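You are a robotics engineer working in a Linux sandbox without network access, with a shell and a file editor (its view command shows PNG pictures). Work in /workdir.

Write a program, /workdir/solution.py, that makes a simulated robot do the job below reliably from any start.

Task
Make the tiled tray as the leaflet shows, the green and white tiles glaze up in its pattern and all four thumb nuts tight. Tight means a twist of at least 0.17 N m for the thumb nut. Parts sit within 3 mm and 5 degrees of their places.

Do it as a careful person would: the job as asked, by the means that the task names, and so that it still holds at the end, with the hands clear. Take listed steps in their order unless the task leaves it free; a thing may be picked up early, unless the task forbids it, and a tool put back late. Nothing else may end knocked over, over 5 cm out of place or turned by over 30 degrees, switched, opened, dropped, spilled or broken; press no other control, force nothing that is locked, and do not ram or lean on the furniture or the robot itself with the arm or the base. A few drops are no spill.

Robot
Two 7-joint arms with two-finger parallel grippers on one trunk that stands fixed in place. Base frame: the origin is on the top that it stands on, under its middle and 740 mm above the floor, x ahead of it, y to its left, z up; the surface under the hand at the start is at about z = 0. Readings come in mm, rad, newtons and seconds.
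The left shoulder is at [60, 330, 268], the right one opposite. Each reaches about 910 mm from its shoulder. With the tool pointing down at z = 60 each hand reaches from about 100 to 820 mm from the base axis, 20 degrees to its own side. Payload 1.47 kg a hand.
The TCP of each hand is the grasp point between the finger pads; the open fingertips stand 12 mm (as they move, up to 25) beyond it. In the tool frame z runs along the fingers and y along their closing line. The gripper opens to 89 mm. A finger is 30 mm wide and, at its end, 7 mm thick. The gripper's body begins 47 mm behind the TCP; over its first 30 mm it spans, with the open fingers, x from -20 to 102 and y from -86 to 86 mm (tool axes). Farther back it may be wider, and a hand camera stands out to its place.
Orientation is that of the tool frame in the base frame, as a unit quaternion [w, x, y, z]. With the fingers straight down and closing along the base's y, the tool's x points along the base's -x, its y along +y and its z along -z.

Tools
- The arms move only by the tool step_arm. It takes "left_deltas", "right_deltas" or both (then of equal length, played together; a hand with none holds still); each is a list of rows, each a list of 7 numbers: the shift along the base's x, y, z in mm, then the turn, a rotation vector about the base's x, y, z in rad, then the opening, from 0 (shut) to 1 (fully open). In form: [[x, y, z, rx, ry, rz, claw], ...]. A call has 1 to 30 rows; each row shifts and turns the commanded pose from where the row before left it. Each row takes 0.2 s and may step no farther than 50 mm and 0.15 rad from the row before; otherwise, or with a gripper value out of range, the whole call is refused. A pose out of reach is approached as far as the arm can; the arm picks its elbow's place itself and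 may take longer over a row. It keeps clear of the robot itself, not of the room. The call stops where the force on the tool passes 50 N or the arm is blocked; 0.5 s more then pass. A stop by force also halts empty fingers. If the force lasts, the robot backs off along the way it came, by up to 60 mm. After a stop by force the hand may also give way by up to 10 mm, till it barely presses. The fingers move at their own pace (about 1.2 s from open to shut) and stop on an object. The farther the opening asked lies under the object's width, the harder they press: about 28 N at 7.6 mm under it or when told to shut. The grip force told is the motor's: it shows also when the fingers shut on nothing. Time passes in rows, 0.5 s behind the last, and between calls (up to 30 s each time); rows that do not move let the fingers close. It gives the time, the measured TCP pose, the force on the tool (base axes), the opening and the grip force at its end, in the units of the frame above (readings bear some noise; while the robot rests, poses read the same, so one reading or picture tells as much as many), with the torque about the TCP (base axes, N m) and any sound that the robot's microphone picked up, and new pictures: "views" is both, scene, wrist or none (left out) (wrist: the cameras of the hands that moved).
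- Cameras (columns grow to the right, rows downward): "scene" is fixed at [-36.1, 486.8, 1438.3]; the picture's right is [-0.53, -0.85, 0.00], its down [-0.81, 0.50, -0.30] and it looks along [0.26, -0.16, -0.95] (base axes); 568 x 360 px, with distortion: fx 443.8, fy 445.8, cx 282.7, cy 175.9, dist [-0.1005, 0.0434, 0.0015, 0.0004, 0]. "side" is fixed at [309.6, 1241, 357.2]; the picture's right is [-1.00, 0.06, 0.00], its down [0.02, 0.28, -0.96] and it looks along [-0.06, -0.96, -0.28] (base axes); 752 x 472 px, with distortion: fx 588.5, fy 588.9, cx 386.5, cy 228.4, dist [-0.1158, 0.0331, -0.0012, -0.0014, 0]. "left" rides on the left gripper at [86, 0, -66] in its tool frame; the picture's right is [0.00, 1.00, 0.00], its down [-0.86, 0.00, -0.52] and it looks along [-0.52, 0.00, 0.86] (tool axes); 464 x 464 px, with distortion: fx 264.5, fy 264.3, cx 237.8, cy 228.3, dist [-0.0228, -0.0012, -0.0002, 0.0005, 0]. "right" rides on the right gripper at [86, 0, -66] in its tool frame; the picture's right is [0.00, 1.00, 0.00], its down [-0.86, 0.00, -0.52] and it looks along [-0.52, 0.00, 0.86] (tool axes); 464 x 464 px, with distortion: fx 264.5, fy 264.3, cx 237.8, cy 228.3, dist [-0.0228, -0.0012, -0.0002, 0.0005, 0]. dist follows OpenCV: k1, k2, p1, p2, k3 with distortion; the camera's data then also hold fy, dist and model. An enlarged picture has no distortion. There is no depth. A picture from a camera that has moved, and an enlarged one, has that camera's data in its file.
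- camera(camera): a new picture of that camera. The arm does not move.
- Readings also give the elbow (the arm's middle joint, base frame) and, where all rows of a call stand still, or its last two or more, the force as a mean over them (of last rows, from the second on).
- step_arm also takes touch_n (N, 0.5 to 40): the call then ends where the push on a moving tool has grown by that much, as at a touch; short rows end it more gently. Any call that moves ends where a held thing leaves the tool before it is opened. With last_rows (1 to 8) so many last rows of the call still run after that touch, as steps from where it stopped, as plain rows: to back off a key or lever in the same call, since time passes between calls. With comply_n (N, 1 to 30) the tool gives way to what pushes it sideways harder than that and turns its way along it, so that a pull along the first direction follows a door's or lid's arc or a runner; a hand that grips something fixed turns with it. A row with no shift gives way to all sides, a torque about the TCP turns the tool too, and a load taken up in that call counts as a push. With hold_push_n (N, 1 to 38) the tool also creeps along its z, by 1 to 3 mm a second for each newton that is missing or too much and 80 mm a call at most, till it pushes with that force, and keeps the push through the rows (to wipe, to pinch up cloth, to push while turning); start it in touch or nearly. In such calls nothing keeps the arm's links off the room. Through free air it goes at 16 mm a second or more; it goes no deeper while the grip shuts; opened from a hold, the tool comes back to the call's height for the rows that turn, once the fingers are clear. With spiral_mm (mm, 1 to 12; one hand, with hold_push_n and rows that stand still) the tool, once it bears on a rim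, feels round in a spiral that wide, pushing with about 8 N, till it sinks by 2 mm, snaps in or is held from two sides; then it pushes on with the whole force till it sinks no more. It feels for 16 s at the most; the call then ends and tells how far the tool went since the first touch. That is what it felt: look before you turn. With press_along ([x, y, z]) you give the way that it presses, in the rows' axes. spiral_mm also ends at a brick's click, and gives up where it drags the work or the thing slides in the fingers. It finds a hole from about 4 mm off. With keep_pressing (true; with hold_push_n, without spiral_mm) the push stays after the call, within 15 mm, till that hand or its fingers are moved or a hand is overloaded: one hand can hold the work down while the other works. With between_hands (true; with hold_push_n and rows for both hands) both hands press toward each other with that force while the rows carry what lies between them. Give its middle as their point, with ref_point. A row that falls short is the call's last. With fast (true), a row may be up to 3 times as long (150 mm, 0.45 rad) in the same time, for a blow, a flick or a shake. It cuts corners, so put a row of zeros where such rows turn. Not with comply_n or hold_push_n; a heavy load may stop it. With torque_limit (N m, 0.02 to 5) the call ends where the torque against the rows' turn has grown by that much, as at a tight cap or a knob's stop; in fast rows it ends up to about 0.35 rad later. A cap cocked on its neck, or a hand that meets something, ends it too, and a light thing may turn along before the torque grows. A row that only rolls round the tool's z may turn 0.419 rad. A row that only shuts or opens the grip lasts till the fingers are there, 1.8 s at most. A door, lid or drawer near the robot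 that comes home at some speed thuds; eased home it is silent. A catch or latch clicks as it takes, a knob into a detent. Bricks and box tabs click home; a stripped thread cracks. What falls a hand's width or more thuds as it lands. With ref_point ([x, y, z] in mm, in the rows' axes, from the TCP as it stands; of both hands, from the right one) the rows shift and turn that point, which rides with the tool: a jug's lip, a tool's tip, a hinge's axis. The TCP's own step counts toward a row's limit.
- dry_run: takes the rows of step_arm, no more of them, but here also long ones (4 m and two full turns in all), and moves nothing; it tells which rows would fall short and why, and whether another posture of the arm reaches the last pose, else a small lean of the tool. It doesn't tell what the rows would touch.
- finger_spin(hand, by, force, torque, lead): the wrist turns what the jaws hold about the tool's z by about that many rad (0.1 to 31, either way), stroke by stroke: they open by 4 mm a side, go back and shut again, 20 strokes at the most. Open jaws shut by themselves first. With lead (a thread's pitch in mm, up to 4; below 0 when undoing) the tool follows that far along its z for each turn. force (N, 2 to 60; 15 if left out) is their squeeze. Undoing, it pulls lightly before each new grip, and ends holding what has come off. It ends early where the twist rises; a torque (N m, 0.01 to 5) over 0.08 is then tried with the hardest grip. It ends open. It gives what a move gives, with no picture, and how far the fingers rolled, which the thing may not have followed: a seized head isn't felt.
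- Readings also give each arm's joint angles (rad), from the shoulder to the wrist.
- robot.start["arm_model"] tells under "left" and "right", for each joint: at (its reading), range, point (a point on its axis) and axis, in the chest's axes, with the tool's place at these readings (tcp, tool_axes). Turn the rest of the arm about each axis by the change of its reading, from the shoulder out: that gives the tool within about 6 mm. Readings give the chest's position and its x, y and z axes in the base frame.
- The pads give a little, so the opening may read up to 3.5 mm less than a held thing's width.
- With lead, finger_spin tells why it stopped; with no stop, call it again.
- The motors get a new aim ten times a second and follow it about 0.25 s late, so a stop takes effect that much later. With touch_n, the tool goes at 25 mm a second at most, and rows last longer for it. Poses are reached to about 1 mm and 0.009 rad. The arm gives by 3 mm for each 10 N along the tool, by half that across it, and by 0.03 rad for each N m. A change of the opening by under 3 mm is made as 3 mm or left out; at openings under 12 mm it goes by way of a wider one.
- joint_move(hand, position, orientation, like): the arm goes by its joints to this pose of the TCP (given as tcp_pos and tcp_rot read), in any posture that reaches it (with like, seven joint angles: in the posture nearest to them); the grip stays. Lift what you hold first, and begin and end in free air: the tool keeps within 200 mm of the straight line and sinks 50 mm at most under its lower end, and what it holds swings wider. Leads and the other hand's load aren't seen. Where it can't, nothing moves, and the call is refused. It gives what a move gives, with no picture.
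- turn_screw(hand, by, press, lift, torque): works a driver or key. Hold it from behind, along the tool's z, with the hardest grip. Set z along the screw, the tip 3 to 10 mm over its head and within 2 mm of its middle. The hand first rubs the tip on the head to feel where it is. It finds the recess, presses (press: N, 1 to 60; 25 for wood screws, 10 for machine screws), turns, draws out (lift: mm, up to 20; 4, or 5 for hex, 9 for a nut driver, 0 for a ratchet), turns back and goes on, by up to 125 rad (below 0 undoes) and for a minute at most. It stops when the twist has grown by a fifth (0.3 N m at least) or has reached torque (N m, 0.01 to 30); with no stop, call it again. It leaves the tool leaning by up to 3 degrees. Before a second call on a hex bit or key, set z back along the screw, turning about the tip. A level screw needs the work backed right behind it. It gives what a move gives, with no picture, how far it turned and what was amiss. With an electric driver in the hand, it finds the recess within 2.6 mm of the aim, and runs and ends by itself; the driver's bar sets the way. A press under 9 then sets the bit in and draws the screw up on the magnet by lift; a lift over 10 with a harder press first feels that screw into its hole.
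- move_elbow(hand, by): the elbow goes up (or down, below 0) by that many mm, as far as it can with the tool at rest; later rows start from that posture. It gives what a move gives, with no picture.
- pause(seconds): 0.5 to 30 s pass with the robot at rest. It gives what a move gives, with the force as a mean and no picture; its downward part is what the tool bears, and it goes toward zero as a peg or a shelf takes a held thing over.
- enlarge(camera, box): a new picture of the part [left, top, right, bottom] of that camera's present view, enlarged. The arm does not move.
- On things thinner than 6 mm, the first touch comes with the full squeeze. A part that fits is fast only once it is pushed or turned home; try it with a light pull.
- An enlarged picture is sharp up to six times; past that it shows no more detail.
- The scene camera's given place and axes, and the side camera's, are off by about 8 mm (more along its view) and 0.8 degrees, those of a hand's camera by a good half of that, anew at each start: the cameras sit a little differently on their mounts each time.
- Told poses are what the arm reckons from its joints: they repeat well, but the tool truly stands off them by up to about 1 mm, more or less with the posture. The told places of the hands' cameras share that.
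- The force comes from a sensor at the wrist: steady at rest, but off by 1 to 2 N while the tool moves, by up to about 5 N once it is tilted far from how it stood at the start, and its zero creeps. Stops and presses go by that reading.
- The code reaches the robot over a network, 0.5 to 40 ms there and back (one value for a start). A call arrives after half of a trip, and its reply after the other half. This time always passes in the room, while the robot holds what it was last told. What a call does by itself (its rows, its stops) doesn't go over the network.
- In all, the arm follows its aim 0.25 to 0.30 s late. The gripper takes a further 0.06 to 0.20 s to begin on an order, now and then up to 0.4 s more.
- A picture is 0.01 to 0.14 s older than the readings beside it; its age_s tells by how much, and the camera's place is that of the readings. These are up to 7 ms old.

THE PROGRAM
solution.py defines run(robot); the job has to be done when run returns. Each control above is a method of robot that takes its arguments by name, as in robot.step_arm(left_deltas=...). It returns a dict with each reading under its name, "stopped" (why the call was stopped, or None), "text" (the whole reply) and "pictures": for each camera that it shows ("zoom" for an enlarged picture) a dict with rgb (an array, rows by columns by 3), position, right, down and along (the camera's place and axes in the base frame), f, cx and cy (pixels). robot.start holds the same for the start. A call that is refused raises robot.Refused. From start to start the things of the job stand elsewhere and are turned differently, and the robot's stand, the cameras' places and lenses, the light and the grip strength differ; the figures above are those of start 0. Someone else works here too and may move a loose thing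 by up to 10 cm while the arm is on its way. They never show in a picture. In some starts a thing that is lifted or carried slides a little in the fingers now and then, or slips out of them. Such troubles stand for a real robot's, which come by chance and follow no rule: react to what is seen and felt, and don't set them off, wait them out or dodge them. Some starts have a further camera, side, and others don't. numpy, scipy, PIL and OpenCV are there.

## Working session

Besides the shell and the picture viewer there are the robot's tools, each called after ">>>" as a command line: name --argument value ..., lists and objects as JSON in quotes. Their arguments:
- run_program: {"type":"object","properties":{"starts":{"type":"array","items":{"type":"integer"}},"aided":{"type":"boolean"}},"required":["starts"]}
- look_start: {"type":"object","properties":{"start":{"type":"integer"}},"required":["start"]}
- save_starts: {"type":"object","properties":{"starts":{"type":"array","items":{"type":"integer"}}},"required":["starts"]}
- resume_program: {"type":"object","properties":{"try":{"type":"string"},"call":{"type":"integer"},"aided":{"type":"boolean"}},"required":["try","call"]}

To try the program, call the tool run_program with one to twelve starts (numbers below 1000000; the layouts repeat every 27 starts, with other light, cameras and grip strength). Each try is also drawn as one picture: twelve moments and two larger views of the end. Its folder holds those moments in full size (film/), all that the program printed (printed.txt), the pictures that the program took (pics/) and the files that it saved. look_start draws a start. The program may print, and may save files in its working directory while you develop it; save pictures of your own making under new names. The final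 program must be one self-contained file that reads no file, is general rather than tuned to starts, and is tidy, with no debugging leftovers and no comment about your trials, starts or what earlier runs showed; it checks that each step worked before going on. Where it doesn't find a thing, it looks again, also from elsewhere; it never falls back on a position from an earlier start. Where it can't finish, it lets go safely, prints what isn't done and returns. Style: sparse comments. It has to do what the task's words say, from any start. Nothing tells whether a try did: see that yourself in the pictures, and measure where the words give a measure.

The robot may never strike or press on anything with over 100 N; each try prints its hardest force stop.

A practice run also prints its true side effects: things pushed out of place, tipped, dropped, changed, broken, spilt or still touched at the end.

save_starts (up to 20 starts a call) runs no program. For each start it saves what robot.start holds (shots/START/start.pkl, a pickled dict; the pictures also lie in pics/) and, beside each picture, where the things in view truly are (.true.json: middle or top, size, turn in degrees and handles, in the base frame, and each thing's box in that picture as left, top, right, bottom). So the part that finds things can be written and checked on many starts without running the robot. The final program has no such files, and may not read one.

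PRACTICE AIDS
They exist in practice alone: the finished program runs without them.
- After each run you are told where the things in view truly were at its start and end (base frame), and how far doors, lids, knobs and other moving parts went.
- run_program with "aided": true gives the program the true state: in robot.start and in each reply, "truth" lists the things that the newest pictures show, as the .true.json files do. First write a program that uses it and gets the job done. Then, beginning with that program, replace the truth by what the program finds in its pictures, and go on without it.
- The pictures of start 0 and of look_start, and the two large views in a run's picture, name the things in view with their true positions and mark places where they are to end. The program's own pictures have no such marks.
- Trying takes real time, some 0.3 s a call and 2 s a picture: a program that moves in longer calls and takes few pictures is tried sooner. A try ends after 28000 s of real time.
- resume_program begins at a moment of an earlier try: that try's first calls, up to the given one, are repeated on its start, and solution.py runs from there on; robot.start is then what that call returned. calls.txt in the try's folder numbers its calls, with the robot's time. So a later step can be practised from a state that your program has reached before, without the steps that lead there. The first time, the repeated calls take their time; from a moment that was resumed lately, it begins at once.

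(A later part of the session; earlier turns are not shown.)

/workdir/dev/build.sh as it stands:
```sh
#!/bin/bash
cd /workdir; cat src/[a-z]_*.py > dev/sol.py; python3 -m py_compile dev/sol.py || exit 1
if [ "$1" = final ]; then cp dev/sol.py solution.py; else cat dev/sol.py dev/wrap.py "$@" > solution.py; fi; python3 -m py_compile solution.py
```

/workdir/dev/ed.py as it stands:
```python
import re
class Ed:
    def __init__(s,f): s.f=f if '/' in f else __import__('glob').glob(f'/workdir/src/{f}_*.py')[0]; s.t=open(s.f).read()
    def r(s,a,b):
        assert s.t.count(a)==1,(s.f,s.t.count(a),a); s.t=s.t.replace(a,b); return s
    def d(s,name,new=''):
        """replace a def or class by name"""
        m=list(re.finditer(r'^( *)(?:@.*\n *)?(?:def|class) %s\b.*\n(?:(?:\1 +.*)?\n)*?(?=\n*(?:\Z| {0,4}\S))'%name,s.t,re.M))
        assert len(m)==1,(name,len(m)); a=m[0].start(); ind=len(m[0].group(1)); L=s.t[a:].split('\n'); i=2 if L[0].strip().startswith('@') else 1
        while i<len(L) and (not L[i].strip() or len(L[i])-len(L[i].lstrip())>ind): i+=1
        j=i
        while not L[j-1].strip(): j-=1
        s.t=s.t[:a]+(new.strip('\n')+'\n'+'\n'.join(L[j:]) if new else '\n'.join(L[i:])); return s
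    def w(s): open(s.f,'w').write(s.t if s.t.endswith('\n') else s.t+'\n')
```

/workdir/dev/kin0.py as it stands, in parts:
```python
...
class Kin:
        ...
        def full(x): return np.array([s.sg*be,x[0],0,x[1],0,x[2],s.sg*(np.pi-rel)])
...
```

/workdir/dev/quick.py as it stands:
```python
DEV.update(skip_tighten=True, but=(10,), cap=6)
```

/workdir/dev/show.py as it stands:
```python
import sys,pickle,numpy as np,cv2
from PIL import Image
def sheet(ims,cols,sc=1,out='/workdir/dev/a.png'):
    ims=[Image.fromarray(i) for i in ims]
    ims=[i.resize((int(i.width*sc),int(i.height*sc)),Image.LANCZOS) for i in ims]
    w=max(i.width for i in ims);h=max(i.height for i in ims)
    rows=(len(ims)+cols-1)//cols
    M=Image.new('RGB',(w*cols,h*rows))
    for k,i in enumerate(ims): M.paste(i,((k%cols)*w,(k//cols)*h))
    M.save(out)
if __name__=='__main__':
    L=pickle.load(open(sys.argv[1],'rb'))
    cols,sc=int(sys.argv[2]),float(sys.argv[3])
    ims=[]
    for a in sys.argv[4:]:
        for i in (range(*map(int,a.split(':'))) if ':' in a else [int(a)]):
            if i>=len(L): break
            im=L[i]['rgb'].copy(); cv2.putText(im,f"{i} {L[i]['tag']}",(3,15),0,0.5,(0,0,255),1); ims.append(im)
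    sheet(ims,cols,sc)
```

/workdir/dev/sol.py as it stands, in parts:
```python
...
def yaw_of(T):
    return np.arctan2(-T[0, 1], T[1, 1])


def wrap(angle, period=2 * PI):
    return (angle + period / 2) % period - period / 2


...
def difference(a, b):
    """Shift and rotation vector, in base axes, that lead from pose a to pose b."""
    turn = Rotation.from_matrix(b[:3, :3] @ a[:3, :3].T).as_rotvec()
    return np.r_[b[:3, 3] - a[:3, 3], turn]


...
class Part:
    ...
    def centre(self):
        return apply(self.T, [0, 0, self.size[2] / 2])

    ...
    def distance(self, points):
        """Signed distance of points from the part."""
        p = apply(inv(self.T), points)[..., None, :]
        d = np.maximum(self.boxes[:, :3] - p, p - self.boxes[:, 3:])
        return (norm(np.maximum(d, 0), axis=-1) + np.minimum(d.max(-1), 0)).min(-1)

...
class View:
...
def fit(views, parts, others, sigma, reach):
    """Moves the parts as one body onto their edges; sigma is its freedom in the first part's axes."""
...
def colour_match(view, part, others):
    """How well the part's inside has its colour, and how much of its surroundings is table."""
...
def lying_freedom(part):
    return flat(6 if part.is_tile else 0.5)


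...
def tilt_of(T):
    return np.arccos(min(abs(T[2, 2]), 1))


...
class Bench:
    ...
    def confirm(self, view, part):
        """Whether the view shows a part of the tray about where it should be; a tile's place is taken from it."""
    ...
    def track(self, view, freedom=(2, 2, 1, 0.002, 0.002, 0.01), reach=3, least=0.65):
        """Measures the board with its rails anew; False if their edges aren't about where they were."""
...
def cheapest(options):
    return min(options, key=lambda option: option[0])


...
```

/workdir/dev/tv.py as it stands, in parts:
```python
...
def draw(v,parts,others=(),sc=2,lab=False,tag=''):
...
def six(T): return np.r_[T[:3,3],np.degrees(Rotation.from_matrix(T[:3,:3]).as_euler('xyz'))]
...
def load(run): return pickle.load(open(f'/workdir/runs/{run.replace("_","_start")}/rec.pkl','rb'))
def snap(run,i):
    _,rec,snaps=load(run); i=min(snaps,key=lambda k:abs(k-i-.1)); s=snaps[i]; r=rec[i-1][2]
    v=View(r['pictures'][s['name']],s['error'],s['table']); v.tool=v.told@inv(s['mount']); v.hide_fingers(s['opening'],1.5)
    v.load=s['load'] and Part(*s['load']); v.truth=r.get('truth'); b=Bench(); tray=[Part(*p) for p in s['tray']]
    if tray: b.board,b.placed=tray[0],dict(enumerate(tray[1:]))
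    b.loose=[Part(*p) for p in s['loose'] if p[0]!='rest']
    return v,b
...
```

```bash
cd /workdir/dev && python3 tv.py 3 1.0 015_4:408 408l 015_13:606 610 120 165 && cat > t8.py <<'E'
from tv import *
for run,i in (('015_4',408),('015_4',481),('015_13',606),('015_13',610)):
    v,b=snap(run,i)
    p=min(b.loose,key=lambda p:norm(p.centre[:2]-v.tool[:2,3]))
    others=[q for q in b.parts if q is not p]
    t=Part(p.kind,p.T); r=fit([v],[t],others,lying_freedom(p),6)
    print(run,i,six(p.T),r,six(t.T),colour_match(v,t,others),colour_match(v,p,others),[ (x['centre'],x['tilt']) for x in v.truth if 'nut' in x['name'] and norm(x['centre']-p.centre)<40])
E
python3 t8.py; ../dev/lg 015_13 585 620 touch
```

```text
015_4 408 [ 167.72  -29.01   -0.01   -0.     -0.01 -161.2 ] Fit(support=np.float64(0.9760479041916168), share=np.float64(1.0), spread=np.float64(0.31030626164211383)) [ 169.27  -29.24   -0.03    0.     -0.01 -166.96] (np.float64(0.7), np.float64(1.0)) (np.float64(0.6375), np.float64(1.0)) [([169.0, -30.0, 8.0], 0)]
015_4 481 [ 168.26  -28.77    0.04    0.     -0.01 -165.02] Fit(support=np.float64(0.940119760479042), share=np.float64(1.0), spread=np.float64(0.31139011653500365)) [ 169.39  -29.02    0.04    0.     -0.01 -162.3 ] (np.float64(0.68125), np.float64(1.0)) (np.float64(0.66875), np.float64(1.0)) [([169.0, -30.0, 8.0], 0)]
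015_13 606 [ 368.14 -362.1    -0.02   -0.     -0.   -165.06] Fit(support=np.float64(0.5341614906832297), share=np.float64(1.0), spread=np.float64(0.32144046959335876)) [ 373.18 -365.53   -0.03    0.      0.01 -160.31] (np.float64(0.93125), np.float64(1.0)) (np.float64(0.625), np.float64(1.0)) [([371.0, -366.0, 8.0], 180)]
015_13 610 [ 368.99 -360.93   -0.05   -0.     -0.    133.45] Fit(support=np.float64(0.6273291925465838), share=np.float64(1.0), spread=np.float64(0.3081886084758765)) [ 373.02 -366.97   -0.04   -0.      0.    134.06] (np.float64(0.9625), np.float64(1.0)) (np.float64(0.6875), np.float64(0.9791666666666666)) [([371.0, -366.0, 8.0], 180)]
586 track -> True ['1.00/0.60/0.08'] b(356.2,-135.6,0.0|-76.3) err[-0.8 -0.6]-0.3
586 put_in S10
586 pick R tn(421.3,-345.7,0.0|109.1) (0.0,0.0,31.4|-0.0) 5.24 40.00
586 go R (421.3,-345.7,101.4|49.1) r362 roll-2.2 rows32 risk 0.06 max 0.39 q35 [0.8 0.3] elb 83
594 go R (442.7,-204.3,76.4|-46.3) r403 roll2.0 rows37 risk 0.16 max 0.22 q35 [1.5 1.1] elb 259
595 STOP step_arm stopped in row 9 (right hand): the held thing left the tool
595 MISHAP the part slipped out of the fingers
595 free_hands
595 forget tn(393.7,-326.9,45.8|124.1)
596 go R (344.9,-118.8,170.0|-55.9) r355 roll1.5 rows24 risk 0.02 max 0.02 q35 [1.4 0.9] elb 207
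598 track -> True ['0.93/0.49/0.09'] b(356.4,-135.5,0.0|-76.3) err[-0.6 -0.5]-0.3
598 confirm sr(329.9,-27.1,10.0|-166.3) -> False ['0.50/0.78/0.35'] rel(-111.6,0.0,10.0|-90.0) err[ 0.9 -0.1 0. ]-0.3
598 go R (345.0,-118.8,170.0|-55.5) r355 roll1.5 rows1 risk 0.02 max 0.02 q35 [0.8 0.4] elb 97
600 track -> True ['0.95/0.47/0.09'] b(356.4,-135.5,0.0|-76.3) err[-0.6 -0.5]-0.3
600 confirm sr(329.9,-27.1,10.0|-166.3) -> False ['0.50/0.78/0.34'] rel(-111.6,0.0,10.0|-90.0) err[ 0.9 -0.1 0. ]-0.3
600 + new tn(368.1,-362.1,-0.0|104.9) err[-2.9 3.9 -0. ] TILT180
600 go L (339.3,-146.3,170.0|32.4) r552 roll-1.5 rows16 risk 0.03 max 0.03 q35 [-0.2 -0.1] elb 37
600 go R (84.0,-669.1,330.0|168.5) r340 roll1.3 rows20 risk 0.02 max 0.02 q35 [0.8 0.4] elb 98
603 track -> True ['0.97/0.47/0.10'] b(356.4,-136.5,0.0|-76.3) err[-0.6 -1.5]-0.3
603 put_in S10
603 pick R tn(368.1,-362.1,-0.0|104.9) (0.0,0.0,31.4|-0.0) 1.57 40.00
603 go R (368.1,-362.1,101.3|-165.1) r310 roll0.4 rows14 risk 0.00 max 0.01 q35 [-0.2 -0.1] elb 33
603 go L (384.7,430.5,330.0|122.7) r340 roll-1.3 rows16 risk 0.02 max 0.02 q35 [ 0.4 -0.2] elb 33
606 forget tn(368.1,-362.1,-0.0|-165.1)
606 MISHAP the thumb nut is no longer where it was
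606 free_hands
606 go R (351.3,-117.0,170.0|-75.4) r361 roll1.2 rows12 risk 0.03 max 0.03 q35 [0.6 0.3] elb 65
608 track -> True ['1.00/0.58/0.08'] b(356.3,-135.7,0.0|-76.3) err[-0.7 -0.7]-0.3
608 + new tn(369.0,-360.9,-0.0|103.5) err[-2. 5.1 -0. ] TILT180
608 put_in S10
608 pick R tn(369.0,-360.9,-0.0|103.5) (0.0,0.0,31.4|-0.0) 0.52 40.00
608 go R (369.0,-360.9,101.3|133.5) r311 roll-0.7 rows22 risk 0.01 max 0.04 q35 [0.7 0.3] elb 70
610 - gone tn(369.0,-360.9,-0.0|133.5) err[-2. 5.1 -0. ] TILT180
610 + new tn(373.0,-367.0,-0.0|-173.8) err[ 2. -1. -0.] TILT180
610 MISHAP the thumb nut is no longer where it was
610 free_hands
610 go R (349.1,-116.8,170.0|-69.2) r359 roll1.3 rows21 risk 0.02 max 0.20 q35 [0.9 0.6] elb 110
612 track -> True ['0.99/0.59/0.08'] b(356.6,-135.5,0.0|-76.2) err[-0.4 -0.5]-0.2
612 confirm sr(330.0,-27.1,10.0|-166.2) -> False ['0.57/0.87/0.25'] rel(-111.6,0.0,10.0|-90.0) err[ 1. -0.1 0. ]-0.2
612 go R (342.6,-120.9,170.0|-46.3) r352 roll1.7 rows3 risk 0.03 max 0.03 q35 [0.6 0.3] elb 68
614 track -> True ['0.95/0.46/0.08'] b(356.4,-135.7,0.0|-76.3) err[-0.6 -0.7]-0.3
614 Traceback (most recent call last):
```

View /workdir/dev/a.png

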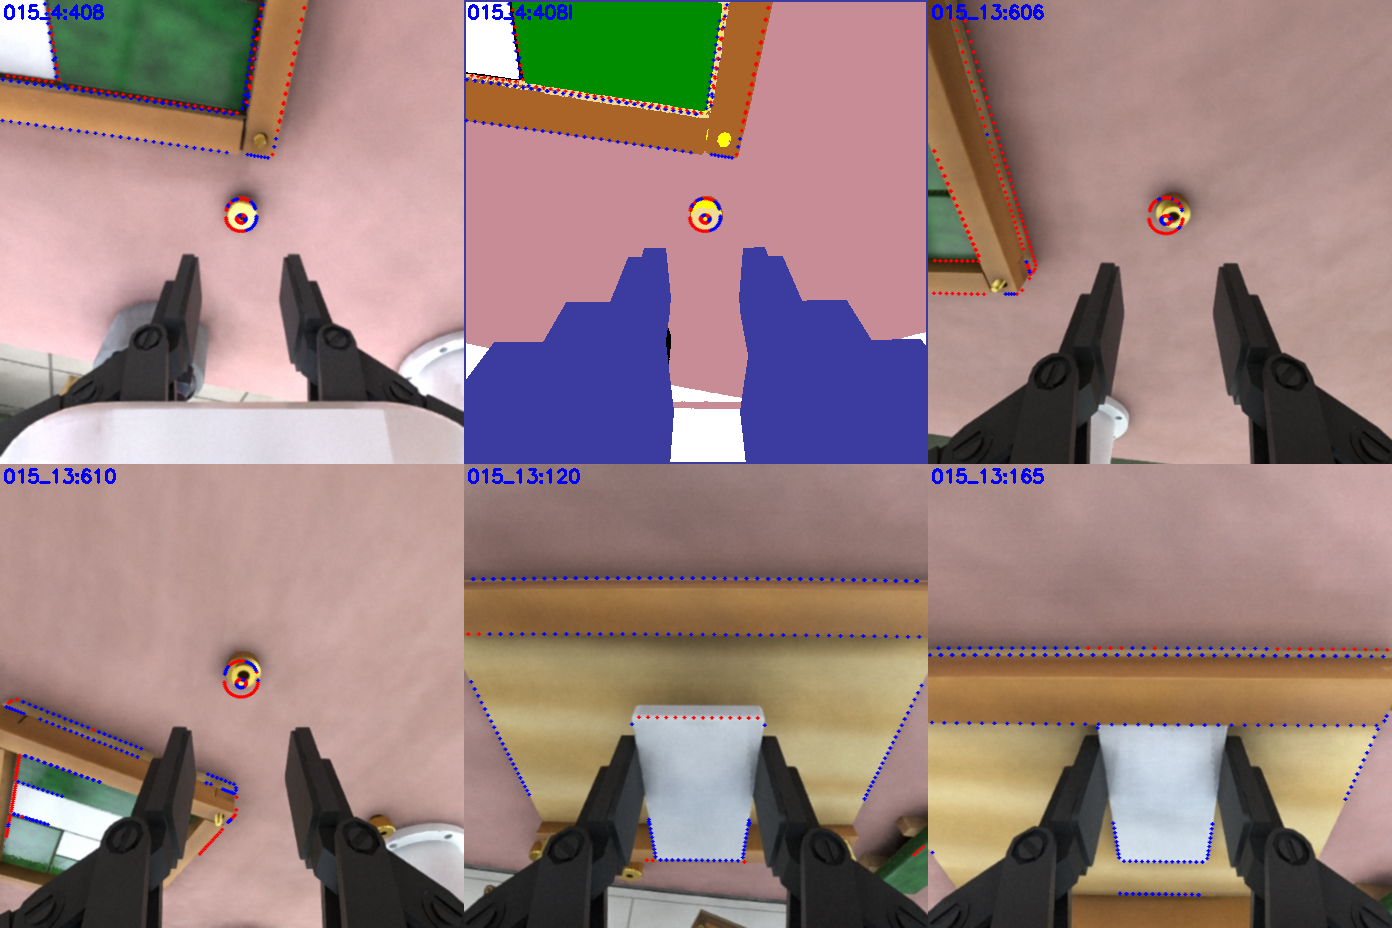

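```bash
cd /workdir && for r in runs/01[1-5]_*; do echo $r $(grep -h "MISHAP" $r/out.txt 2>/dev/null | awk '{$2="";$3="";print}' | sed 's/the //g' | cut -c1-40 | head -8 | tr '\n' ';'); done | cut -c1-330; dev/lg 015_21 600 616 touch; python3 - <<'E'
import pickle,numpy as np
for run,i in (('015_start13',595),('015_start4',530),('015_start21',607)):
    _,rec,_=pickle.load(open(f'/workdir/runs/{run}/rec.pkl','rb'))
    print(rec[i-1][2]['text'][:900].replace('\n',' | '))
E
```

```text
runs/011_start12
runs/011_start13
runs/011_start16
runs/011_start19
runs/011_start22
runs/011_start6
runs/012_start13
runs/012_start4
runs/013_start1 171 long rail does not go into its pla;240 long rail does not go into its pla;430 green tile is not at height that w;450 green tile is no longer where it w;659 short rail does not go into its pl;728 short rail does not go into its pl;791 short rail does not go into its pl;852 short rail does not go into its pl;
runs/013_start13 251 part slipped out of fingers;397 short rail does not go into its pl;453 short rail does not go into its pl;511 short rail does not go into its pl;567 short rail does not go into its pl;643 short rail does not go into its pl;703 short rail does not go into its pl;760 short rail does not go into its pl;
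runs/013_start4 57 short rail is no longer where it wa;79 fingers found no room beside long r;113 fingers found no room beside long ;136 fingers found no room beside long ;199 long rail does not go into its pla;331 no white tile was found;377 no white tile was found;420 no white tile was found;
runs/014_start13
runs/015_start1 296 fingers missed short rail;302 short rail is no longer where it w;
runs/015_start10
runs/015_start13 165 white tile does not go into its pl;262 white tile does not go into its pl;540 fingers missed short rail;546 short rail is no longer where it w;595 part slipped out of fingers;606 thumb nut is no longer where it wa;610 thumb nut is no longer where it wa;if DEV.get('cap', 99): raise RuntimeEr;
runs/015_start2 67 fingers missed long rail;193 white tile does not go into its pl;
runs/015_start21 607 thumb nut slipped out of fingers;608 part slipped out of fingers;
runs/015_start25 507 right hand did not get to its aim;508 right hand did not get to its aim;
runs/015_start4 53 fingers missed long rail;59 long rail is no longer where it was;408 thumb nut is no longer where it wa;481 thumb nut is no longer where it wa;530 part slipped out of fingers;
runs/015_start9 143 right hand did not get to its aim;377 left hand did not get to its aim;382 left hand did not get to its aim;385 left hand did not get to its aim;388 left hand did not get to its aim;391 left hand did not get to its aim;394 left hand did not get to its aim;if DEV.get('cap', 99): raise RuntimeEr;
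607 MISHAP the thumb nut slipped out of the fingers
607 free_hands
607 forget tn(181.3,105.2,60.7|157.7)
608 STOP step_arm stopped in row 1 (left hand): the held thing left the tool
608 MISHAP the part slipped out of the fingers
608 free_hands
609 go L (469.2,156.5,170.0|-157.3) r444 roll0.8 rows8 risk 0.01 max 0.93 q35 [0.8 0.6] elb 127
611 track -> True ['1.00/0.47/0.09'] b(450.2,151.1,0.0|41.1) err[1.2 1.1]0.1
611 go L (236.0,54.7,300.0|135.3) r327 roll0.2 rows10 risk 0.02 max 0.02 q35 [0.7 0. ] elb 2
613 + new tn(180.4,104.2,-0.0|156.3) err[ 0.4 0.2 -0. ]
613 put_in S12
613 pick L tn(180.4,104.2,-0.0|156.3) (0.0,0.0,31.4|-0.0) 5.24 40.00
613 go L (180.4,104.2,101.3|96.3) r256 roll-0.4 rows9 risk 0.50 max 0.91 q35 [0.6 0.4] elb 131
clock: 1047.8 | left_tcp_pos: [384.2, 429.7, 329.1] | left_tcp_rot: [0.001, 0.876, -0.482, 0.0] | left_contact_force: [0.5, -0.4, 1.4] | left_torque: [0.06, 0.06, 0.02] | left_opening: 88.8 | left_grasp_force: 0.0 | left_joint angles: [-0.016, -0.489, -0.218, 2.199, -0.101, 1.422, -1.199] | left_elbow: [-32.0, 340.1, 551.0] | right_tcp_pos: [393.6, -326.9, 77.2] | right_tcp_rot: [-0.001, 0.883, -0.469, 0.001] | right_contact_force: [-0.6, -0.6, 0.5] | right_torque: [0.09, -0.09, -0.01] | right_opening: 11.8 | right_grasp_force: 0.1 | right_joint angles: [-1.311, -0.721, 1.384, 2.648, 0.953, 0.92, 0.286] | right_elbow: [62.0, -136.8, 494.9] | right joints allow a turn about the tool's z of: [2.967, -3.84] | chest position: [-0.1, -0.0, 268.0] | chest axes: [[1.0, 0.0, 0.0], [0.0, 1.0, 0.0], [0.0, 0.0, 1.0]] | stopped in row 9 (right hand): the held thing left the tool; the commanded pose is now the measured one
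clock: 958.3 | left_tcp_pos: [475.7, -42.9, 91.1] | left_tcp_rot: [0.0, -0.637, 0.77, -0.001] | left_contact_force: [0.6, 0.6, 0.8] | left_torque: [-0.07, 0.1, 0.01] | left_opening: 11.6 | left_grasp_force: 0.2 | left_joint angles: [0.042, 0.609, 0.798, 1.827, -0.536, 0.932, -0.679] | left_elbow: [255.8, 284.0, 486.7] | right_tcp_pos: [298.4, -403.5, 329.6] | right_tcp_rot: [0.0, 0.853, -0.522, -0.001] | right_contact_force: [-0.1, 0.3, 0.4] | right_torque: [-0.03, -0.03, -0.03] | right_opening: 88.7 | right_grasp_force: 0.1 | right_joint angles: [0.141, -0.833, -0.274, 2.389, -0.201, 1.567, 1.052] | right_elbow: [-119.1, -370.0, 503.0] | left joints allow a turn about the tool's z of: [2.618, -4.189] | chest position: [0.0, -0.0, 267.9] | chest axes: [[1.0, 0.0, 0.0], [0.0, 1.0, 0.0], [0.0, 0.0, 1.0]] | stopped in row 4 (left hand): the held thing left the tool; the commanded pose is now the measured one
clock: 1110.5 | left_tcp_pos: [181.2, 105.3, 92.1] | left_tcp_rot: [0.001, 0.981, -0.193, 0.002] | left_contact_force: [0.0, 0.1, -0.3] | left_torque: [0.0, 0.0, -0.01] | left_opening: 16.5 | left_grasp_force: 1.1 | left_joint angles: [0.436, -0.679, 0.761, 2.932, 0.621, 0.834, 0.241] | left_elbow: [-94.9, 362.1, 520.1] | right_tcp_pos: [298.8, -404.3, 329.6] | right_tcp_rot: [-0.001, 0.973, -0.23, 0.002] | right_contact_force: [0.0, 0.0, 0.4] | right_torque: [0.03, -0.01, -0.03] | right_opening: 88.8 | right_grasp_force: 0.0 | right_joint angles: [0.185, -0.846, -0.3, 2.391, -0.223, 1.571, 0.447] | right_elbow: [-120.1, -379.9, 499.9] | left joints allow a turn about the tool's z of: [4.538, -2.967] | chest position: [-0.0, 0.0, 268.0] | chest axes: [[1.0, 0.0, 0.0], [0.0, 1.0, 0.0], [0.0, 0.0, 1.0]]
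```

```bash
cd /workdir && dev/lg 013_13 236 262 "touch" | cut -c1-150; echo; dev/lg 015_4 46 66 | cut -c1-150; echo; grep -h "gauge_load" runs/015_start*/out.txt | grep -o "TILT[0-9]*" | sort | uniq -c; for r in 1 2 4 9 10 13 21 25; do echo $r $(grep -c "  pick" runs/015_start$r/out.txt) $(grep -c "move_aside" runs/015_start$r/out.txt); done
```

```text
237 track -> True ['0.99/0.51/0.09'] b(357.0,-132.6,0.0|-76.6) err[-0. 0.4]-0.6
237 drag gt(317.9,-195.3,10.0|-75.4) [1.2 1.6]
237 go R (317.9,-195.3,69.7|-75.4) r291 roll1.3 rows3 risk 0.02 max 0.07 q3 -0.13
243 go R (351.9,-113.1,170.0|-75.4) r364 roll1.2 rows3 risk 0.02 max 0.02 q3 -0.20
245 track -> True ['0.99/0.51/0.09'] b(356.8,-132.8,0.0|-76.6) err[-0.2 0.2]-0.6
245 put_in S6
245 pick R gt(239.0,81.4,6.3|3.7) G(0 t0 g67) 3.14
245 go R (239.0,81.5,101.5|-176.3) r449 roll-1.1 rows13 risk 0.15 max 0.15 q3 -0.11
251 STOP step_arm stopped in row 3 (right hand): the held thing left the tool
251 MISHAP the part slipped out of the fingers
251 free_hands
251 forget gt(239.6,83.2,45.1|-176.4 t0.7)
252 go R (348.0,-114.7,170.0|-63.9) r360 roll1.4 rows15 risk 0.02 max 0.41 q3 0.26
254 track -> True ['0.97/0.52/0.09'] b(356.8,-132.9,0.0|-76.6) err[-0.2 0.1]-0.6
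254 go R (535.6,-415.6,300.0|-108.9) r483 roll1.4 rows13 risk 0.03 max 0.03 q3 -0.03
256 KEY right hand  row 1
256 raise_elbow -> None [ 0.2 0. -0.4 1.8 0. 1.3 -1.4]
257 + new sr(513.7,-536.0,-0.2|89.3) err[-0.3 -2. -0.2]-0.7
257 + new sr(390.2,-636.7,-0.2|54.2) err[-0.8 0.3 -0.2]-0.8
257 put_in S6
257 pick L gt(233.2,167.3,8.7|3.5) G(0 t0 g67) 3.14
257 go L (233.2,167.3,103.9|-176.5) r238 roll0.8 rows10 risk 1.06 max 1.06 q3 -0.05

47 move_aside lr(240.1,-119.4,-0.2|88.0) [b(285.5,164.2,0.0|-76.2) b(285.5,141.7,0.0|-76.2) b(285.5,119.2,0.0|-76.2) b(285.5,96.7,0.0|-76.2)]
47 pick R lr(240.1,-119.4,-0.2|88.0) (0.0,0.0,31.4|-0.0) 3.14 36.00
47 go R (240.2,-119.4,101.2|-92.0) r277 roll0.7 rows8 risk 0.00 max 0.00 q35 [-0.5 -0.2] elb 35
52 touch (240.6,-118.9,31.4|-92.0) 0 -> -0.20 F[ 0.2 -0.2 -0.1] dev[ 0.8 0.7 -1.7] open37.2
53 MISHAP the fingers missed the long rail
53 free_hands
54 go L (283.4,166.6,170.0|84.2) r277 roll-1.0 rows13 risk 0.01 max 0.01 q35 [-0.7 -0.1] elb 32
54 go R (400.0,-330.0,330.0|-141.5) r340 roll0.7 rows9 risk 0.00 max 0.30 q35 [-0.2 -0.1] elb 23
57 track -> True ['1.00/1.00/0.11'] b(284.5,186.6,0.0|-76.1) err[-0.5 -0.4]-0.1
57 move_aside lr(240.6,-118.9,0.0|-92.0) [b(284.5,164.1,0.0|-76.1) b(284.5,141.6,0.0|-76.1) b(284.5,119.1,0.0|-76.1) b(284.5,96.6,0.0|-76.1)]
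57 pick L lr(240.6,-118.9,0.0|-92.0) (0.0,0.0,31.4|-0.0) 3.14 36.00
57 go L (240.6,-118.9,101.4|88.0) r484 roll-0.4 rows8 risk 0.00 max 0.01 q35 [-0.2 -0.1] elb 37
59 - gone lr(240.6,-118.9,0.0|88.0) err[58.6 81.1 0. ]-1.0
59 forget lr(240.6,-118.9,0.0|88.0)
59 MISHAP the long rail is no longer where it was
59 free_hands
59 go L (298.3,171.8,170.0|132.7) r286 roll-0.2 rows8 risk 0.00 max 0.01 q35 [ 0.1 -0. ] elb 7
61 track -> True ['1.00/0.98/0.10'] b(284.8,186.5,0.0|-76.1) err[-0.2 -0.5]-0.1
61 go R (291.3,-70.7,300.0|-141.2) r348 roll-0.2 rows7 risk 0.00 max 0.00 q35 [-0.4 -0.2] elb 82
61 go L (77.7,579.4,330.0|-107.3) r250 roll-0.2 rows20 risk 0.00 max 0.00 q35 [-0.2 -0.1] elb 31
64 + new lr(182.2,-197.7,0.1|89.1) err[0.2 2.3 0.1]0.1
64 move_aside sr(325.5,-96.1,-0.0|90.4) [b(284.8,164.0,0.0|-76.1) b(284.8,141.5,0.0|-76.1) b(284.8,119.0,0.0|-76.1) b(284.8,96.5,0.0|-76.1)]
64 pick R sr(325.5,-96.1,-0.0|90.4) (0.0,0.0,36.4|-0.0) 3.14 36.00
64 go R (325.5,-96.1,106.4|-89.6) r354 roll0.9 rows7 risk 0.01 max 0.01 q35 [0. 0.] elb 2

     82 TILT1
     52 TILT2
      7 TILT3
      1 TILT4
      1 TILT5
      1 TILT6
1 17 3
2 17 1
4 22 5
9 18 2
10 20 6
13 18 1
21 18 3
25 18 4
```

```bash
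cd /workdir && dev/lg 015_9 368 386 "touch\|track" | cut -c1-190; python3 - <<'E'
import pickle,numpy as np
np.set_printoptions(precision=1,suppress=True,linewidth=200)
_,rec,_=pickle.load(open('/workdir/runs/015_start9/rec.pkl','rb'))
for i in (376,377,379,381,382,385):
    r=rec[i-1][2]; print(i,rec[i-1][0],[r.get('left_'+k) for k in ('tcp_pos','elbow','joint angles')])
r=rec[142][2]; print(r['text'][-300:],[r.get('right_'+k) for k in ('tcp_pos','elbow','joint angles')])
for s in (1,2,4,9,10,13,21,25):
    _,rec,_=pickle.load(open(f'/workdir/runs/015_start{s}/rec.pkl','rb'))
    for h in ('left','right'):
        E=np.array([r[2][h+'_elbow'] for r in rec if isinstance(r[2],dict) and h+'_elbow' in r[2]]); print(s,h,E.min(0),E.max(0),end=' ; ')
    print()
E
ls shots | head -50 | tr '\n' ' '
```

```text
373 gauge_load L -> ['1.00/0.35/0.24'] grasp(14.0,0.3,-38.3|0.2) err[-0. 0.4 0.2]0.0
375 go R (457.1,-137.5,170.0|-88.9) r441 roll1.1 rows9 risk 0.01 max 2.83 q35 [0.2 0.1] elb 28
376 go L (310.0,329.9,330.0|150.3) r250 roll-0.5 rows17 risk 0.00 max 0.01 q35 [2.5 0.5] elb 82
377 STOP step_arm stopped in row 14 (left hand): the arm was blocked (forearm on something outside)
377 MISHAP the left hand did not get to its aim
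377 free_hands
377 go R (476.0,-149.6,170.0|-156.4) r453 roll0.0 rows9 risk 0.00 max 3.12 q35 [0.2 0.1] elb 28
379 go R (476.0,-149.6,170.0|-156.2) r453 roll0.0 rows1 risk 0.00 max 0.00 q35 [ 0.7 -0. ] elb 4
381 put_in S10
381 pick R tn(477.3,28.8,-0.1|133.6) (0.0,0.0,31.4|-0.0) 1.57 40.00
381 go R (477.3,28.8,101.3|-136.4) r550 roll0.1 rows5 risk 0.00 max 0.00 q35 [ 0.7 -0. ] elb 4
381 go L (310.0,329.9,330.0|150.7) r250 roll-0.5 rows5 risk 0.00 max 0.00 q35 [ 2.4 -0.3] elb 105
382 STOP step_arm stopped in row 2 (left hand): the arm was blocked (forearm on something outside)
382 MISHAP the left hand did not get to its aim
382 free_hands
382 go R (476.0,-149.4,170.0|-156.1) r454 roll0.0 rows1 risk 0.00 max 0.00 q35 [ 0.7 -0. ] elb 4
384 put_in S10
384 pick R tn(477.2,28.7,-0.1|-133.7) (0.0,0.0,31.4|-0.0) 5.24 40.00
384 go R (477.2,28.7,101.3|166.3) r550 roll-0.9 rows5 risk 0.02 max 0.02 q35 [ 0.7 -0. ] elb 3
384 go L (310.0,329.9,330.0|150.8) r250 roll-0.5 rows5 risk 0.00 max 0.00 q35 [ 2.4 -0.3] elb 99
385 STOP step_arm stopped in row 2 (left hand): the arm was blocked (forearm on something outside)
385 MISHAP the left hand did not get to its aim
385 free_hands
385 go R (476.2,-149.6,170.0|-156.2) r454 roll0.0 rows1 risk 0.00 max 0.00 q35 [ 0.7 -0. ] elb 3
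376 step_arm [[344.3, -171.1, 82.4], [84.1, 123.9, 482.0], [-1.534, -0.623, 2.491, 1.758, 0.466, 0.913, -0.817]]
377 step_arm [[416.8, 176.3, 329.8], [78.9, 434.1, 545.9], [-1.747, 0.468, 2.361, 2.046, -0.328, 1.452, -0.206]]
379 camera [None, None, None]
381 camera [None, None, None]
382 step_arm [[413.0, 183.9, 329.0], [69.1, 431.2, 548.0], [-1.834, 0.463, 2.423, 2.066, -0.314, 1.449, -0.216]]
385 step_arm [[409.7, 192.3, 329.0], [57.1, 426.9, 549.0], [-1.936, 0.457, 2.492, 2.086, -0.29, 1.443, -0.241]]
row 1: the arm would meet the robot's body; short by 12.0 mm and 0.0 rad)
right joints allow a turn about the tool's z of: [0.0, -5.76]
chest position: [-0.0, -0.1, 268.0]
chest axes: [[1.0, 0.0, 0.0], [0.0, 1.0, 0.0], [0.0, 0.0, 1.0]]
hardest press of base, trunk or arm so far: 35 N
stops so far: 1 [[46.8, -134.1, 71.3], [1.1, -508.1, 499.0], [1.37, -0.84, 0.438, 3.157, 0.442, 0.826, 2.621]]
1 left [-131.   198.   472.9] [226.  539.1 566.2] ; 1 right [ -43.  -495.9  371.1] [261.1 -68.  564. ] ; 
2 left [-155.   181.9  447. ] [279.  535.1 566.2] ; 2 right [ -64.1 -486.2  363.2] [287.1 -87.  566. ] ; 
4 left [-173.    90.9  438. ] [278.8 472.  565.2] ; 4 right [-119.9 -411.   470.1] [ 243.1 -137.1  566.2] ; 
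9 left [-147.8   61.   308. ] [291.1 440.9 565. ] ; 9 right [-140.2 -534.9  371.8] [ 310.1 -119.   566.1] ; 
10 left [-184.1  145.9  411. ] [237.  465.  566.2] ; 10 right [ -76.8 -481.2  414. ] [214.1 -85.8 564.9] ; 
13 left [-137.9  122.9  348.9] [334.9 589.2 561. ] ; 13 right [-194.  -469.1  400. ] [202.2 -87.1 566. ] ; 
21 left [-170.9  140.1  396.1] [306.8 542.2 565.2] ; 21 right [-132.9 -554.1  365.9] [ 318.1 -113.7  564.1] ; 
25 left [-149.9  169.   453. ] [274.  459.2 566.1] ; 25 right [ -18.  -532.2  402.1] [ 312.9 -103.8  564. ] ; 
0 1 10 11 12 13 14 15 16 17 18 19 2 20 21 22 23 24 25 26 3 4 5 6 7 8 9 
```

```bash
cd /workdir/dev && cat > t9.py <<'E'
from tv import *
ims=[]
for s in range(27):
    st=pickle.load(open(f'/workdir/shots/{s}/start.pkl','rb')); v=View(st['pictures']['scene'])
    im=np.ascontiguousarray(st['pictures']['scene']['rgb']).astype(np.uint8)
    im=cv2.resize(im,(320,203),interpolation=cv2.INTER_AREA); cv2.putText(im,str(s),(3,18),0,.7,(0,0,255),2); ims.append(im)
    print(s,np.round(st['left_tcp_pos'][:2]).astype(int),np.round(st['right_tcp_pos'][:2]).astype(int),end=' | ')
sheet(ims,5)
E
python3 t9.py
```

```text
0 [ 68 731] [385  69] | 1 [ 68 730] [463  14] | 2 [364 378] [390  40] | 3 [366 444] [461  30] | 4 [438 468] [463  16] | 5 [415 446] [389  46] | 6 [361 150] [ 435 -157] | 7 [419 485] [387  60] | 8 [416 488] [462  32] | 9 [451 103] [ 402 -229] | 10 [ 69 730] [386  67] | 11 [462  14] [ 207 -703] | 12 [376 270] [389 -42] | 13 [519  26] [ 486 -328] | 14 [188 710] [462  35] | 15 [394 462] [462  29] | 16 [429 343] [390 -33] | 17 [424 510] [389  50] | 18 [358 537] [461  32] | 19 [359 156] [ 423 -188] | 20 [196 707] [457  75] | 21 [426 479] [390  34] | 22 [444 130] [ 367 -283] | 23 [432 474] [390  36] | 24 [ 68 731] [455  83] | 25 [388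 512] [388  54] | 26 [379 266] [386 -65] | 
```

View /workdir/dev/a.png

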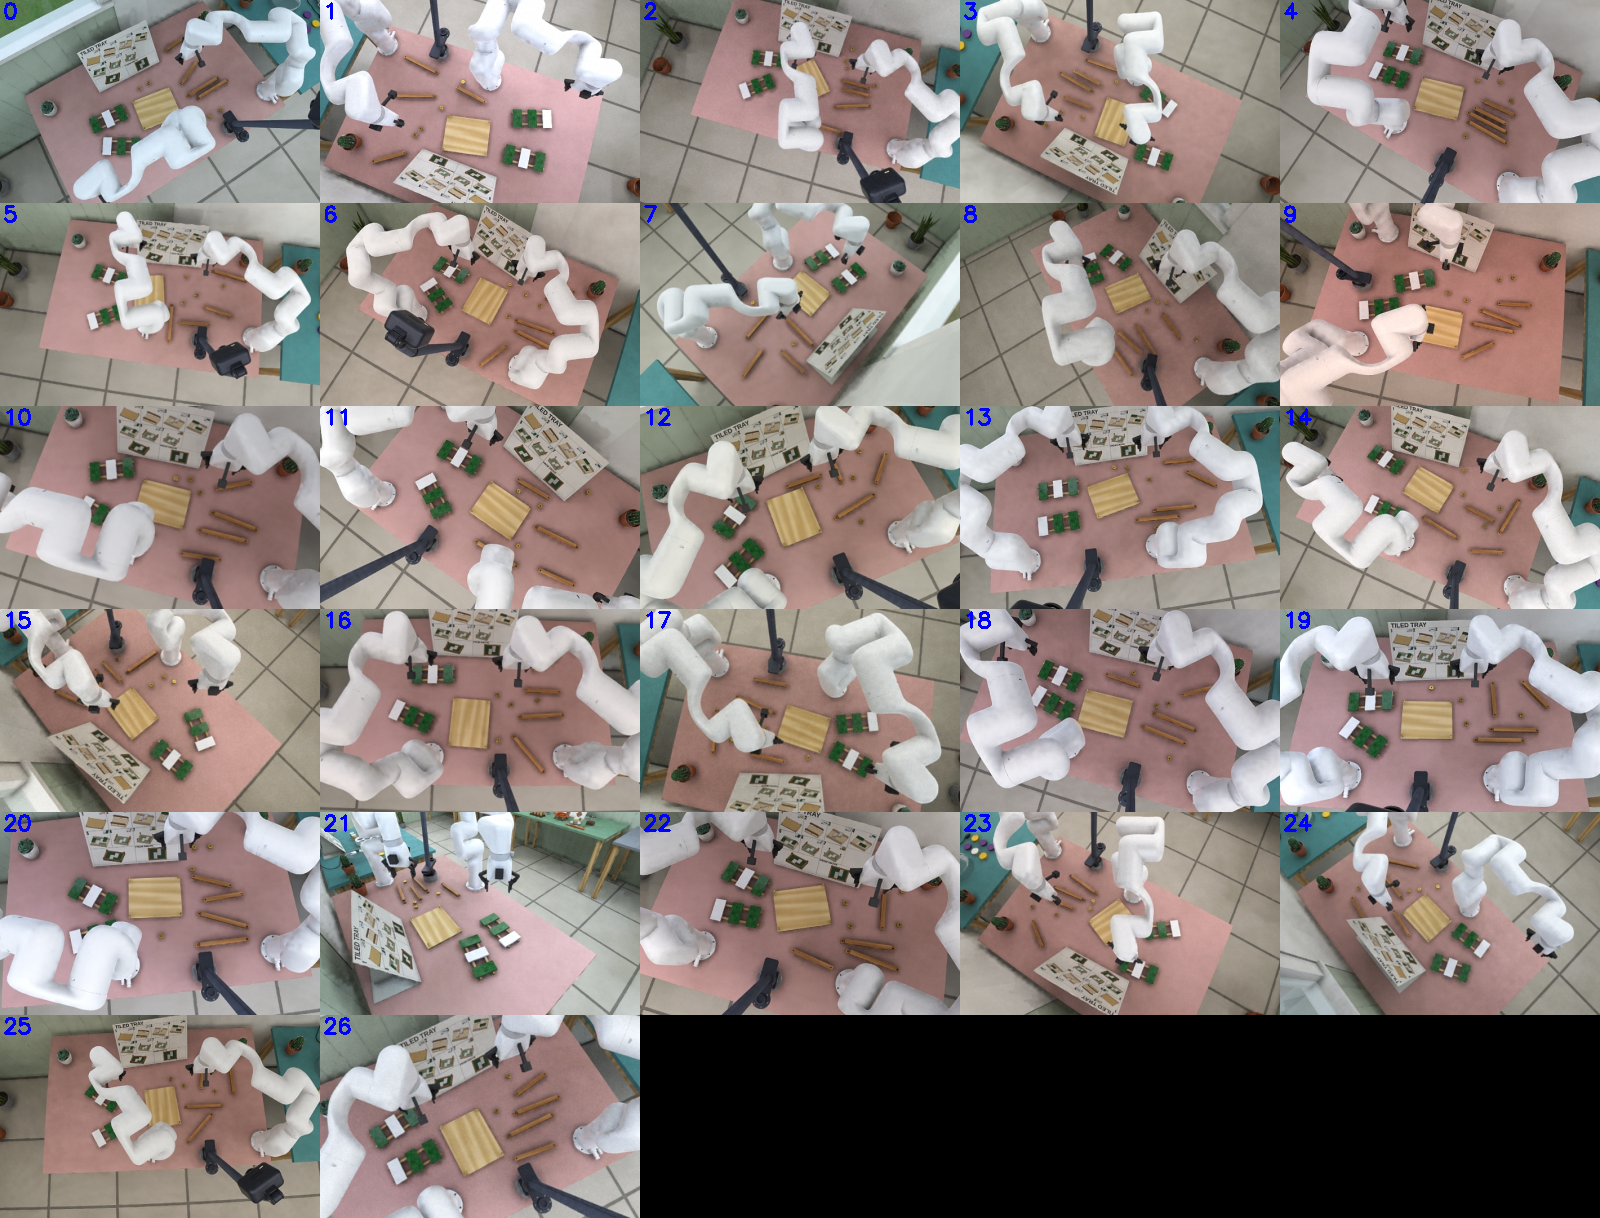

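```bash
cd /workdir/dev && cat > t10.py <<'E'
from tv import *
ims=[]
for run in ('015_13','015_2','015_10','015_21'):
    snaps=load(run)[2]
    for kind in ('white tile','green tile'):
        idx=[i for i in sorted(snaps) if snaps[i]['load'] and snaps[i]['load'][0]==kind and snaps[i]['load'][1][2,3]>35]
        for i in (idx[0],idx[-1]):
            v,b=snap(run,i); im=draw(v,[v.load],sc=1.4)[250:640,190:470].copy(); cv2.putText(im,f'{run}:{i}',(3,18),0,.6,(0,0,255),2); ims.append(im)
sheet(ims,6)
E
python3 t10.py
```

```text
(no output)
```

View /workdir/dev/a.png

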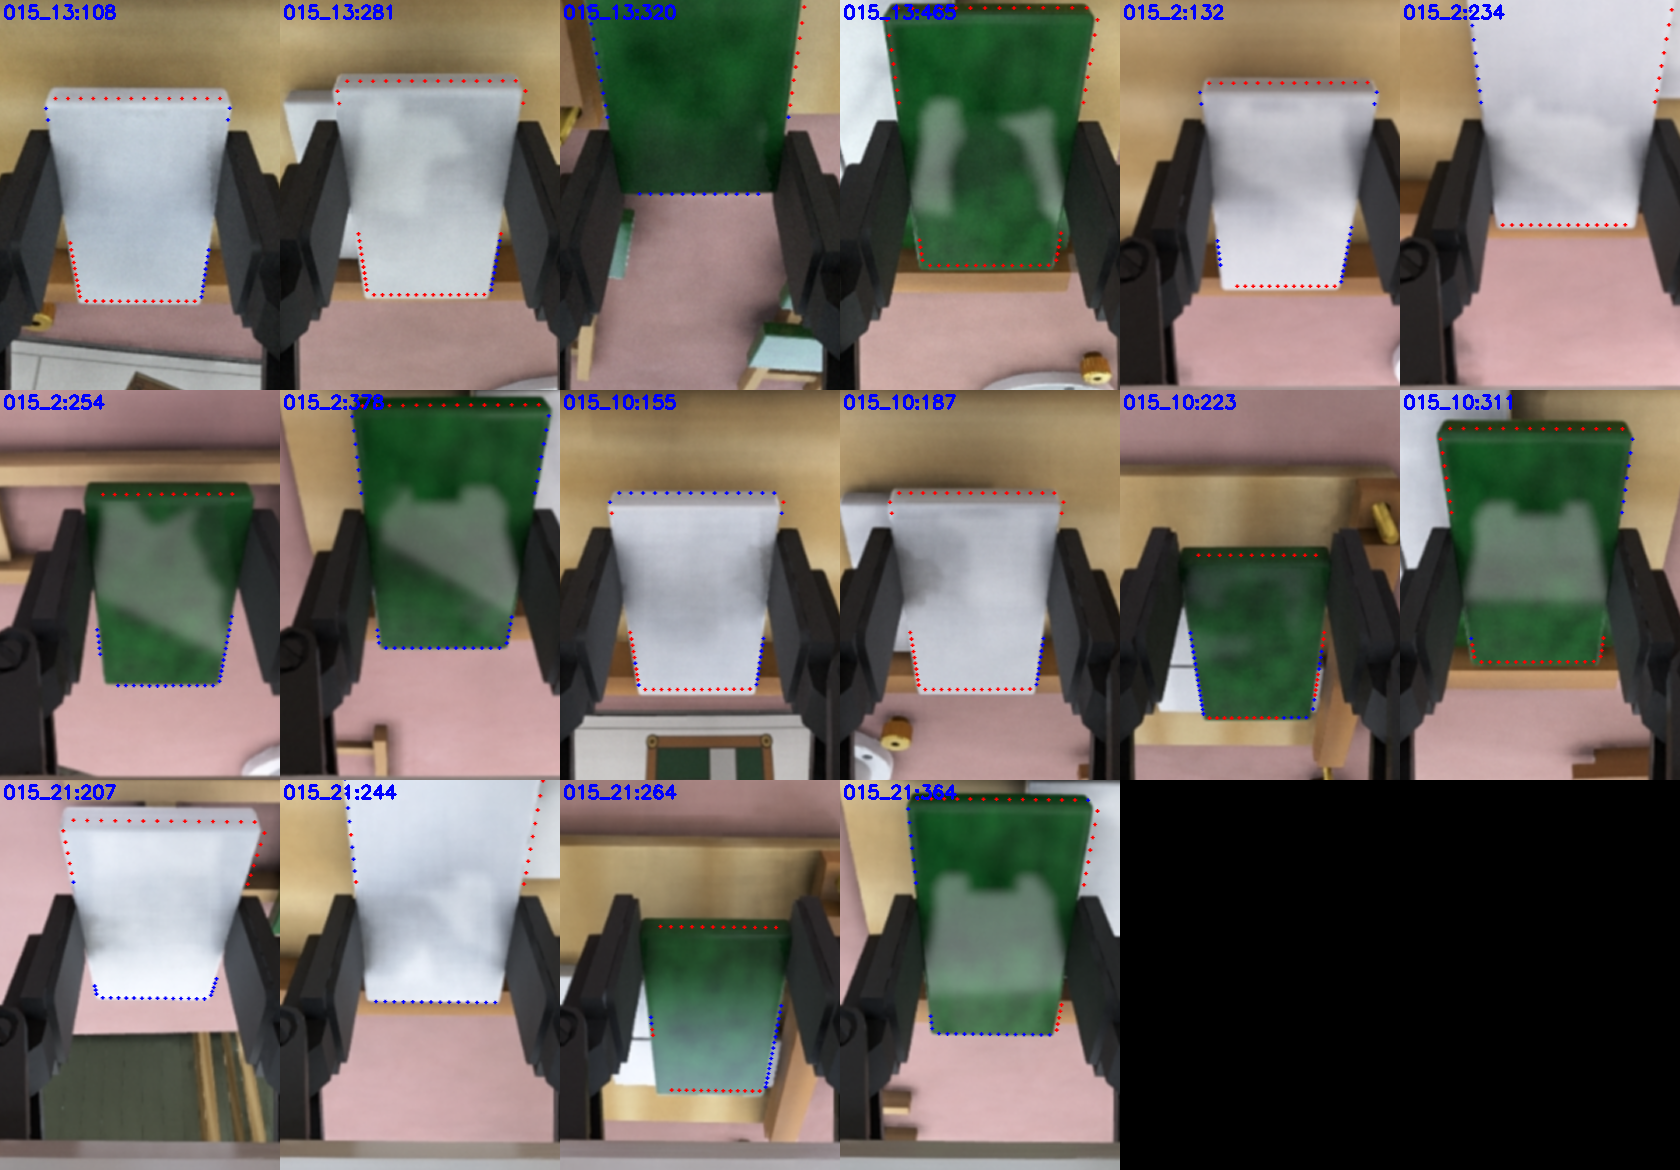

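```bash
cd /workdir/dev && cat > t11.py <<'E'
from tv import *
# accuracy of tiles: in tray (relative to board), in hand, loose at pick
R={}
def terr(v,p):
    t=min([t for t in v.truth if t['name'].endswith(p.kind)],key=lambda t:norm(t['centre']-p.centre)); d=p.centre-t['centre']
    return np.r_[(d@v.tool[:3,:3])[:2],d[2],wrap(np.degrees(yaw_of(p.T))-t['yaw'],180),np.degrees(tilt_of(p.T))-t['tilt']]
for run in sys.argv[1:]:
    snaps=load(run)[2]; last=None
    for i in sorted(snaps):
        s=snaps[i]; first=s['load'] and not last; last=s['load']
        if s['load'] and not(first and 'tile' in s['load'][0]): continue
        if len(s['tray'])<3 or len(s['tray'])>11: continue
        v,b=snap(run,i)
        if s['load']:
            p=v.load; trials=[(0.45,p.T)]
            for reach in (3,6,12):
                if cheapest(trials)[0]>.12:
                    p.T=trials[0][1]; d=1-fit([v],[p],b.parts,[8,1,3,.005,.1,.01],reach).support; trials.append((d+.01*norm(difference(trials[0][1],p.T)),p.T))
            p.T=cheapest(trials)[1]; R.setdefault('hand '+p.kind,[]).append(np.r_[terr(v,p),cheapest(trials)[0]])
        elif abs(v.tool[2,3]-170)<3:
            if not b.track(v): continue
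            e0=terr(v,b.board)*[1,1,0,1,0]
            for p in b.placed.values():
                if p.is_tile: R.setdefault('tray '+p.kind,[]).append(np.r_[terr(v,p)-e0,0] if b.confirm(v,p) else np.full(6,np.nan))
        elif v.tool[2,3]<130 and b.loose:
            p=min(b.loose,key=lambda p:p.distance(v.tool[:3,3]*[1,1,0]))
            if p.is_tile:
                r=fit([v],[p],b.parts,lying_freedom(p),6); R.setdefault('pick '+p.kind,[]).append(np.r_[terr(v,p),1-r.support])
for k,x in sorted(R.items()): x=np.array(x); print(k,len(x),np.isnan(x[:,0]).sum(),np.nanmean(x,0),np.nanstd(x,0),np.nanmax(abs(x),0))
E
RUNS="015_1 015_2 015_4 015_9 015_10 015_13 015_21 015_25"; time python3 t11.py $RUNS
python3 - <<'E'
import sys; sys.path.insert(0,'/workdir/dev')
from ed import Ed
Ed('a').r("""Points of the silhouette (of a tile, of its glaze) in""","""Points of the silhouette (of a tile, of its glaze too) in""").r(
"if (faces_c and c == 2) if self.is_tile else faces_b != faces_c:","if faces_b != faces_c or (self.is_tile and faces_c and c == 2):").r(
"""    real = outermost | part.is_tile
    for other in others:
        if other is not part:
""","""    real = outermost.copy()
    for other in others:
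        if other is not part:
            if part.is_tile and other.is_tile:
                real |= other.distance(points) < 4.5
""").w()
E
./build.sh quick.py 2>/dev/null; cd /workdir; dev/build.sh dev/quick.py; cd dev; python3 t11.py $RUNS
```

```text
hand green tile 36 0 [ 1.51  0.17 -0.41 -0.14  0.96  0.1 ] [1.12 0.78 0.66 0.37 0.95 0.13] [3.91 2.05 1.61 0.99 2.69 0.45]
hand white tile 20 0 [ 1.88  0.1   0.19 -0.23  1.02  0.17] [1.11 0.73 0.55 0.34 1.05 0.16] [5.15 1.9  0.96 0.77 2.49 0.45]
pick green tile 36 0 [ 0.27  0.2  -0.73 -0.04  0.01  0.05] [0.88 0.72 0.57 0.29 0.01 0.08] [2.45 2.44 1.63 0.52 0.04 0.2 ]
pick white tile 21 0 [ 0.79  0.18  0.32 -0.1   0.02  0.07] [0.74 0.73 0.56 0.27 0.01 0.09] [2.03 1.61 1.45 0.62 0.04 0.2 ]
tray green tile 305 0 [-0.29 -0.03 -0.5  -0.01  0.    0.  ] [0.67 0.55 0.   0.48 0.   0.  ] [2.15 1.54 0.5  1.67 0.   0.  ]
tray white tile 240 0 [-0.51  0.09 -0.5   0.05  0.    0.  ] [0.63 0.48 0.   0.41 0.   0.  ] [2.01 1.34 0.5  1.38 0.   0.  ]
hand green tile 36 0 [-0.62  0.17 -0.57 -0.08  0.09  0.09] [1.27 0.79 0.42 0.35 0.38 0.12] [3.6  2.01 1.18 0.92 0.8  0.45]
hand white tile 20 0 [ 0.3   0.12  0.54 -0.13  0.07  0.14] [0.75 0.73 0.5  0.35 0.36 0.17] [2.22 1.9  1.21 0.67 0.71 0.45]
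pick green tile 36 0 [-0.6   0.2  -1.35 -0.05  0.03  0.04] [0.71 0.72 0.41 0.29 0.01 0.09] [1.97 2.44 2.17 0.51 0.06 0.29]
pick white tile 21 0 [ 0.12  0.18 -0.2  -0.1   0.02  0.02] [0.51 0.73 0.48 0.27 0.01 0.06] [1.42 1.61 1.28 0.6  0.05 0.27]
tray green tile 305 0 [-0.38 -0.03 -0.5   0.02  0.    0.  ] [0.75 0.55 0.   0.51 0.   0.  ] [2.81 1.54 0.5  1.69 0.   0.  ]
tray white tile 240 0 [-0.75  0.07 -0.5  -0.13  0.    0.  ] [0.6  0.47 0.   0.44 0.   0.  ] [2.07 1.34 0.5  1.46 0.   0.  ]
real	0m24.323s
user	0m24.166s
sys	0m0.332s
```

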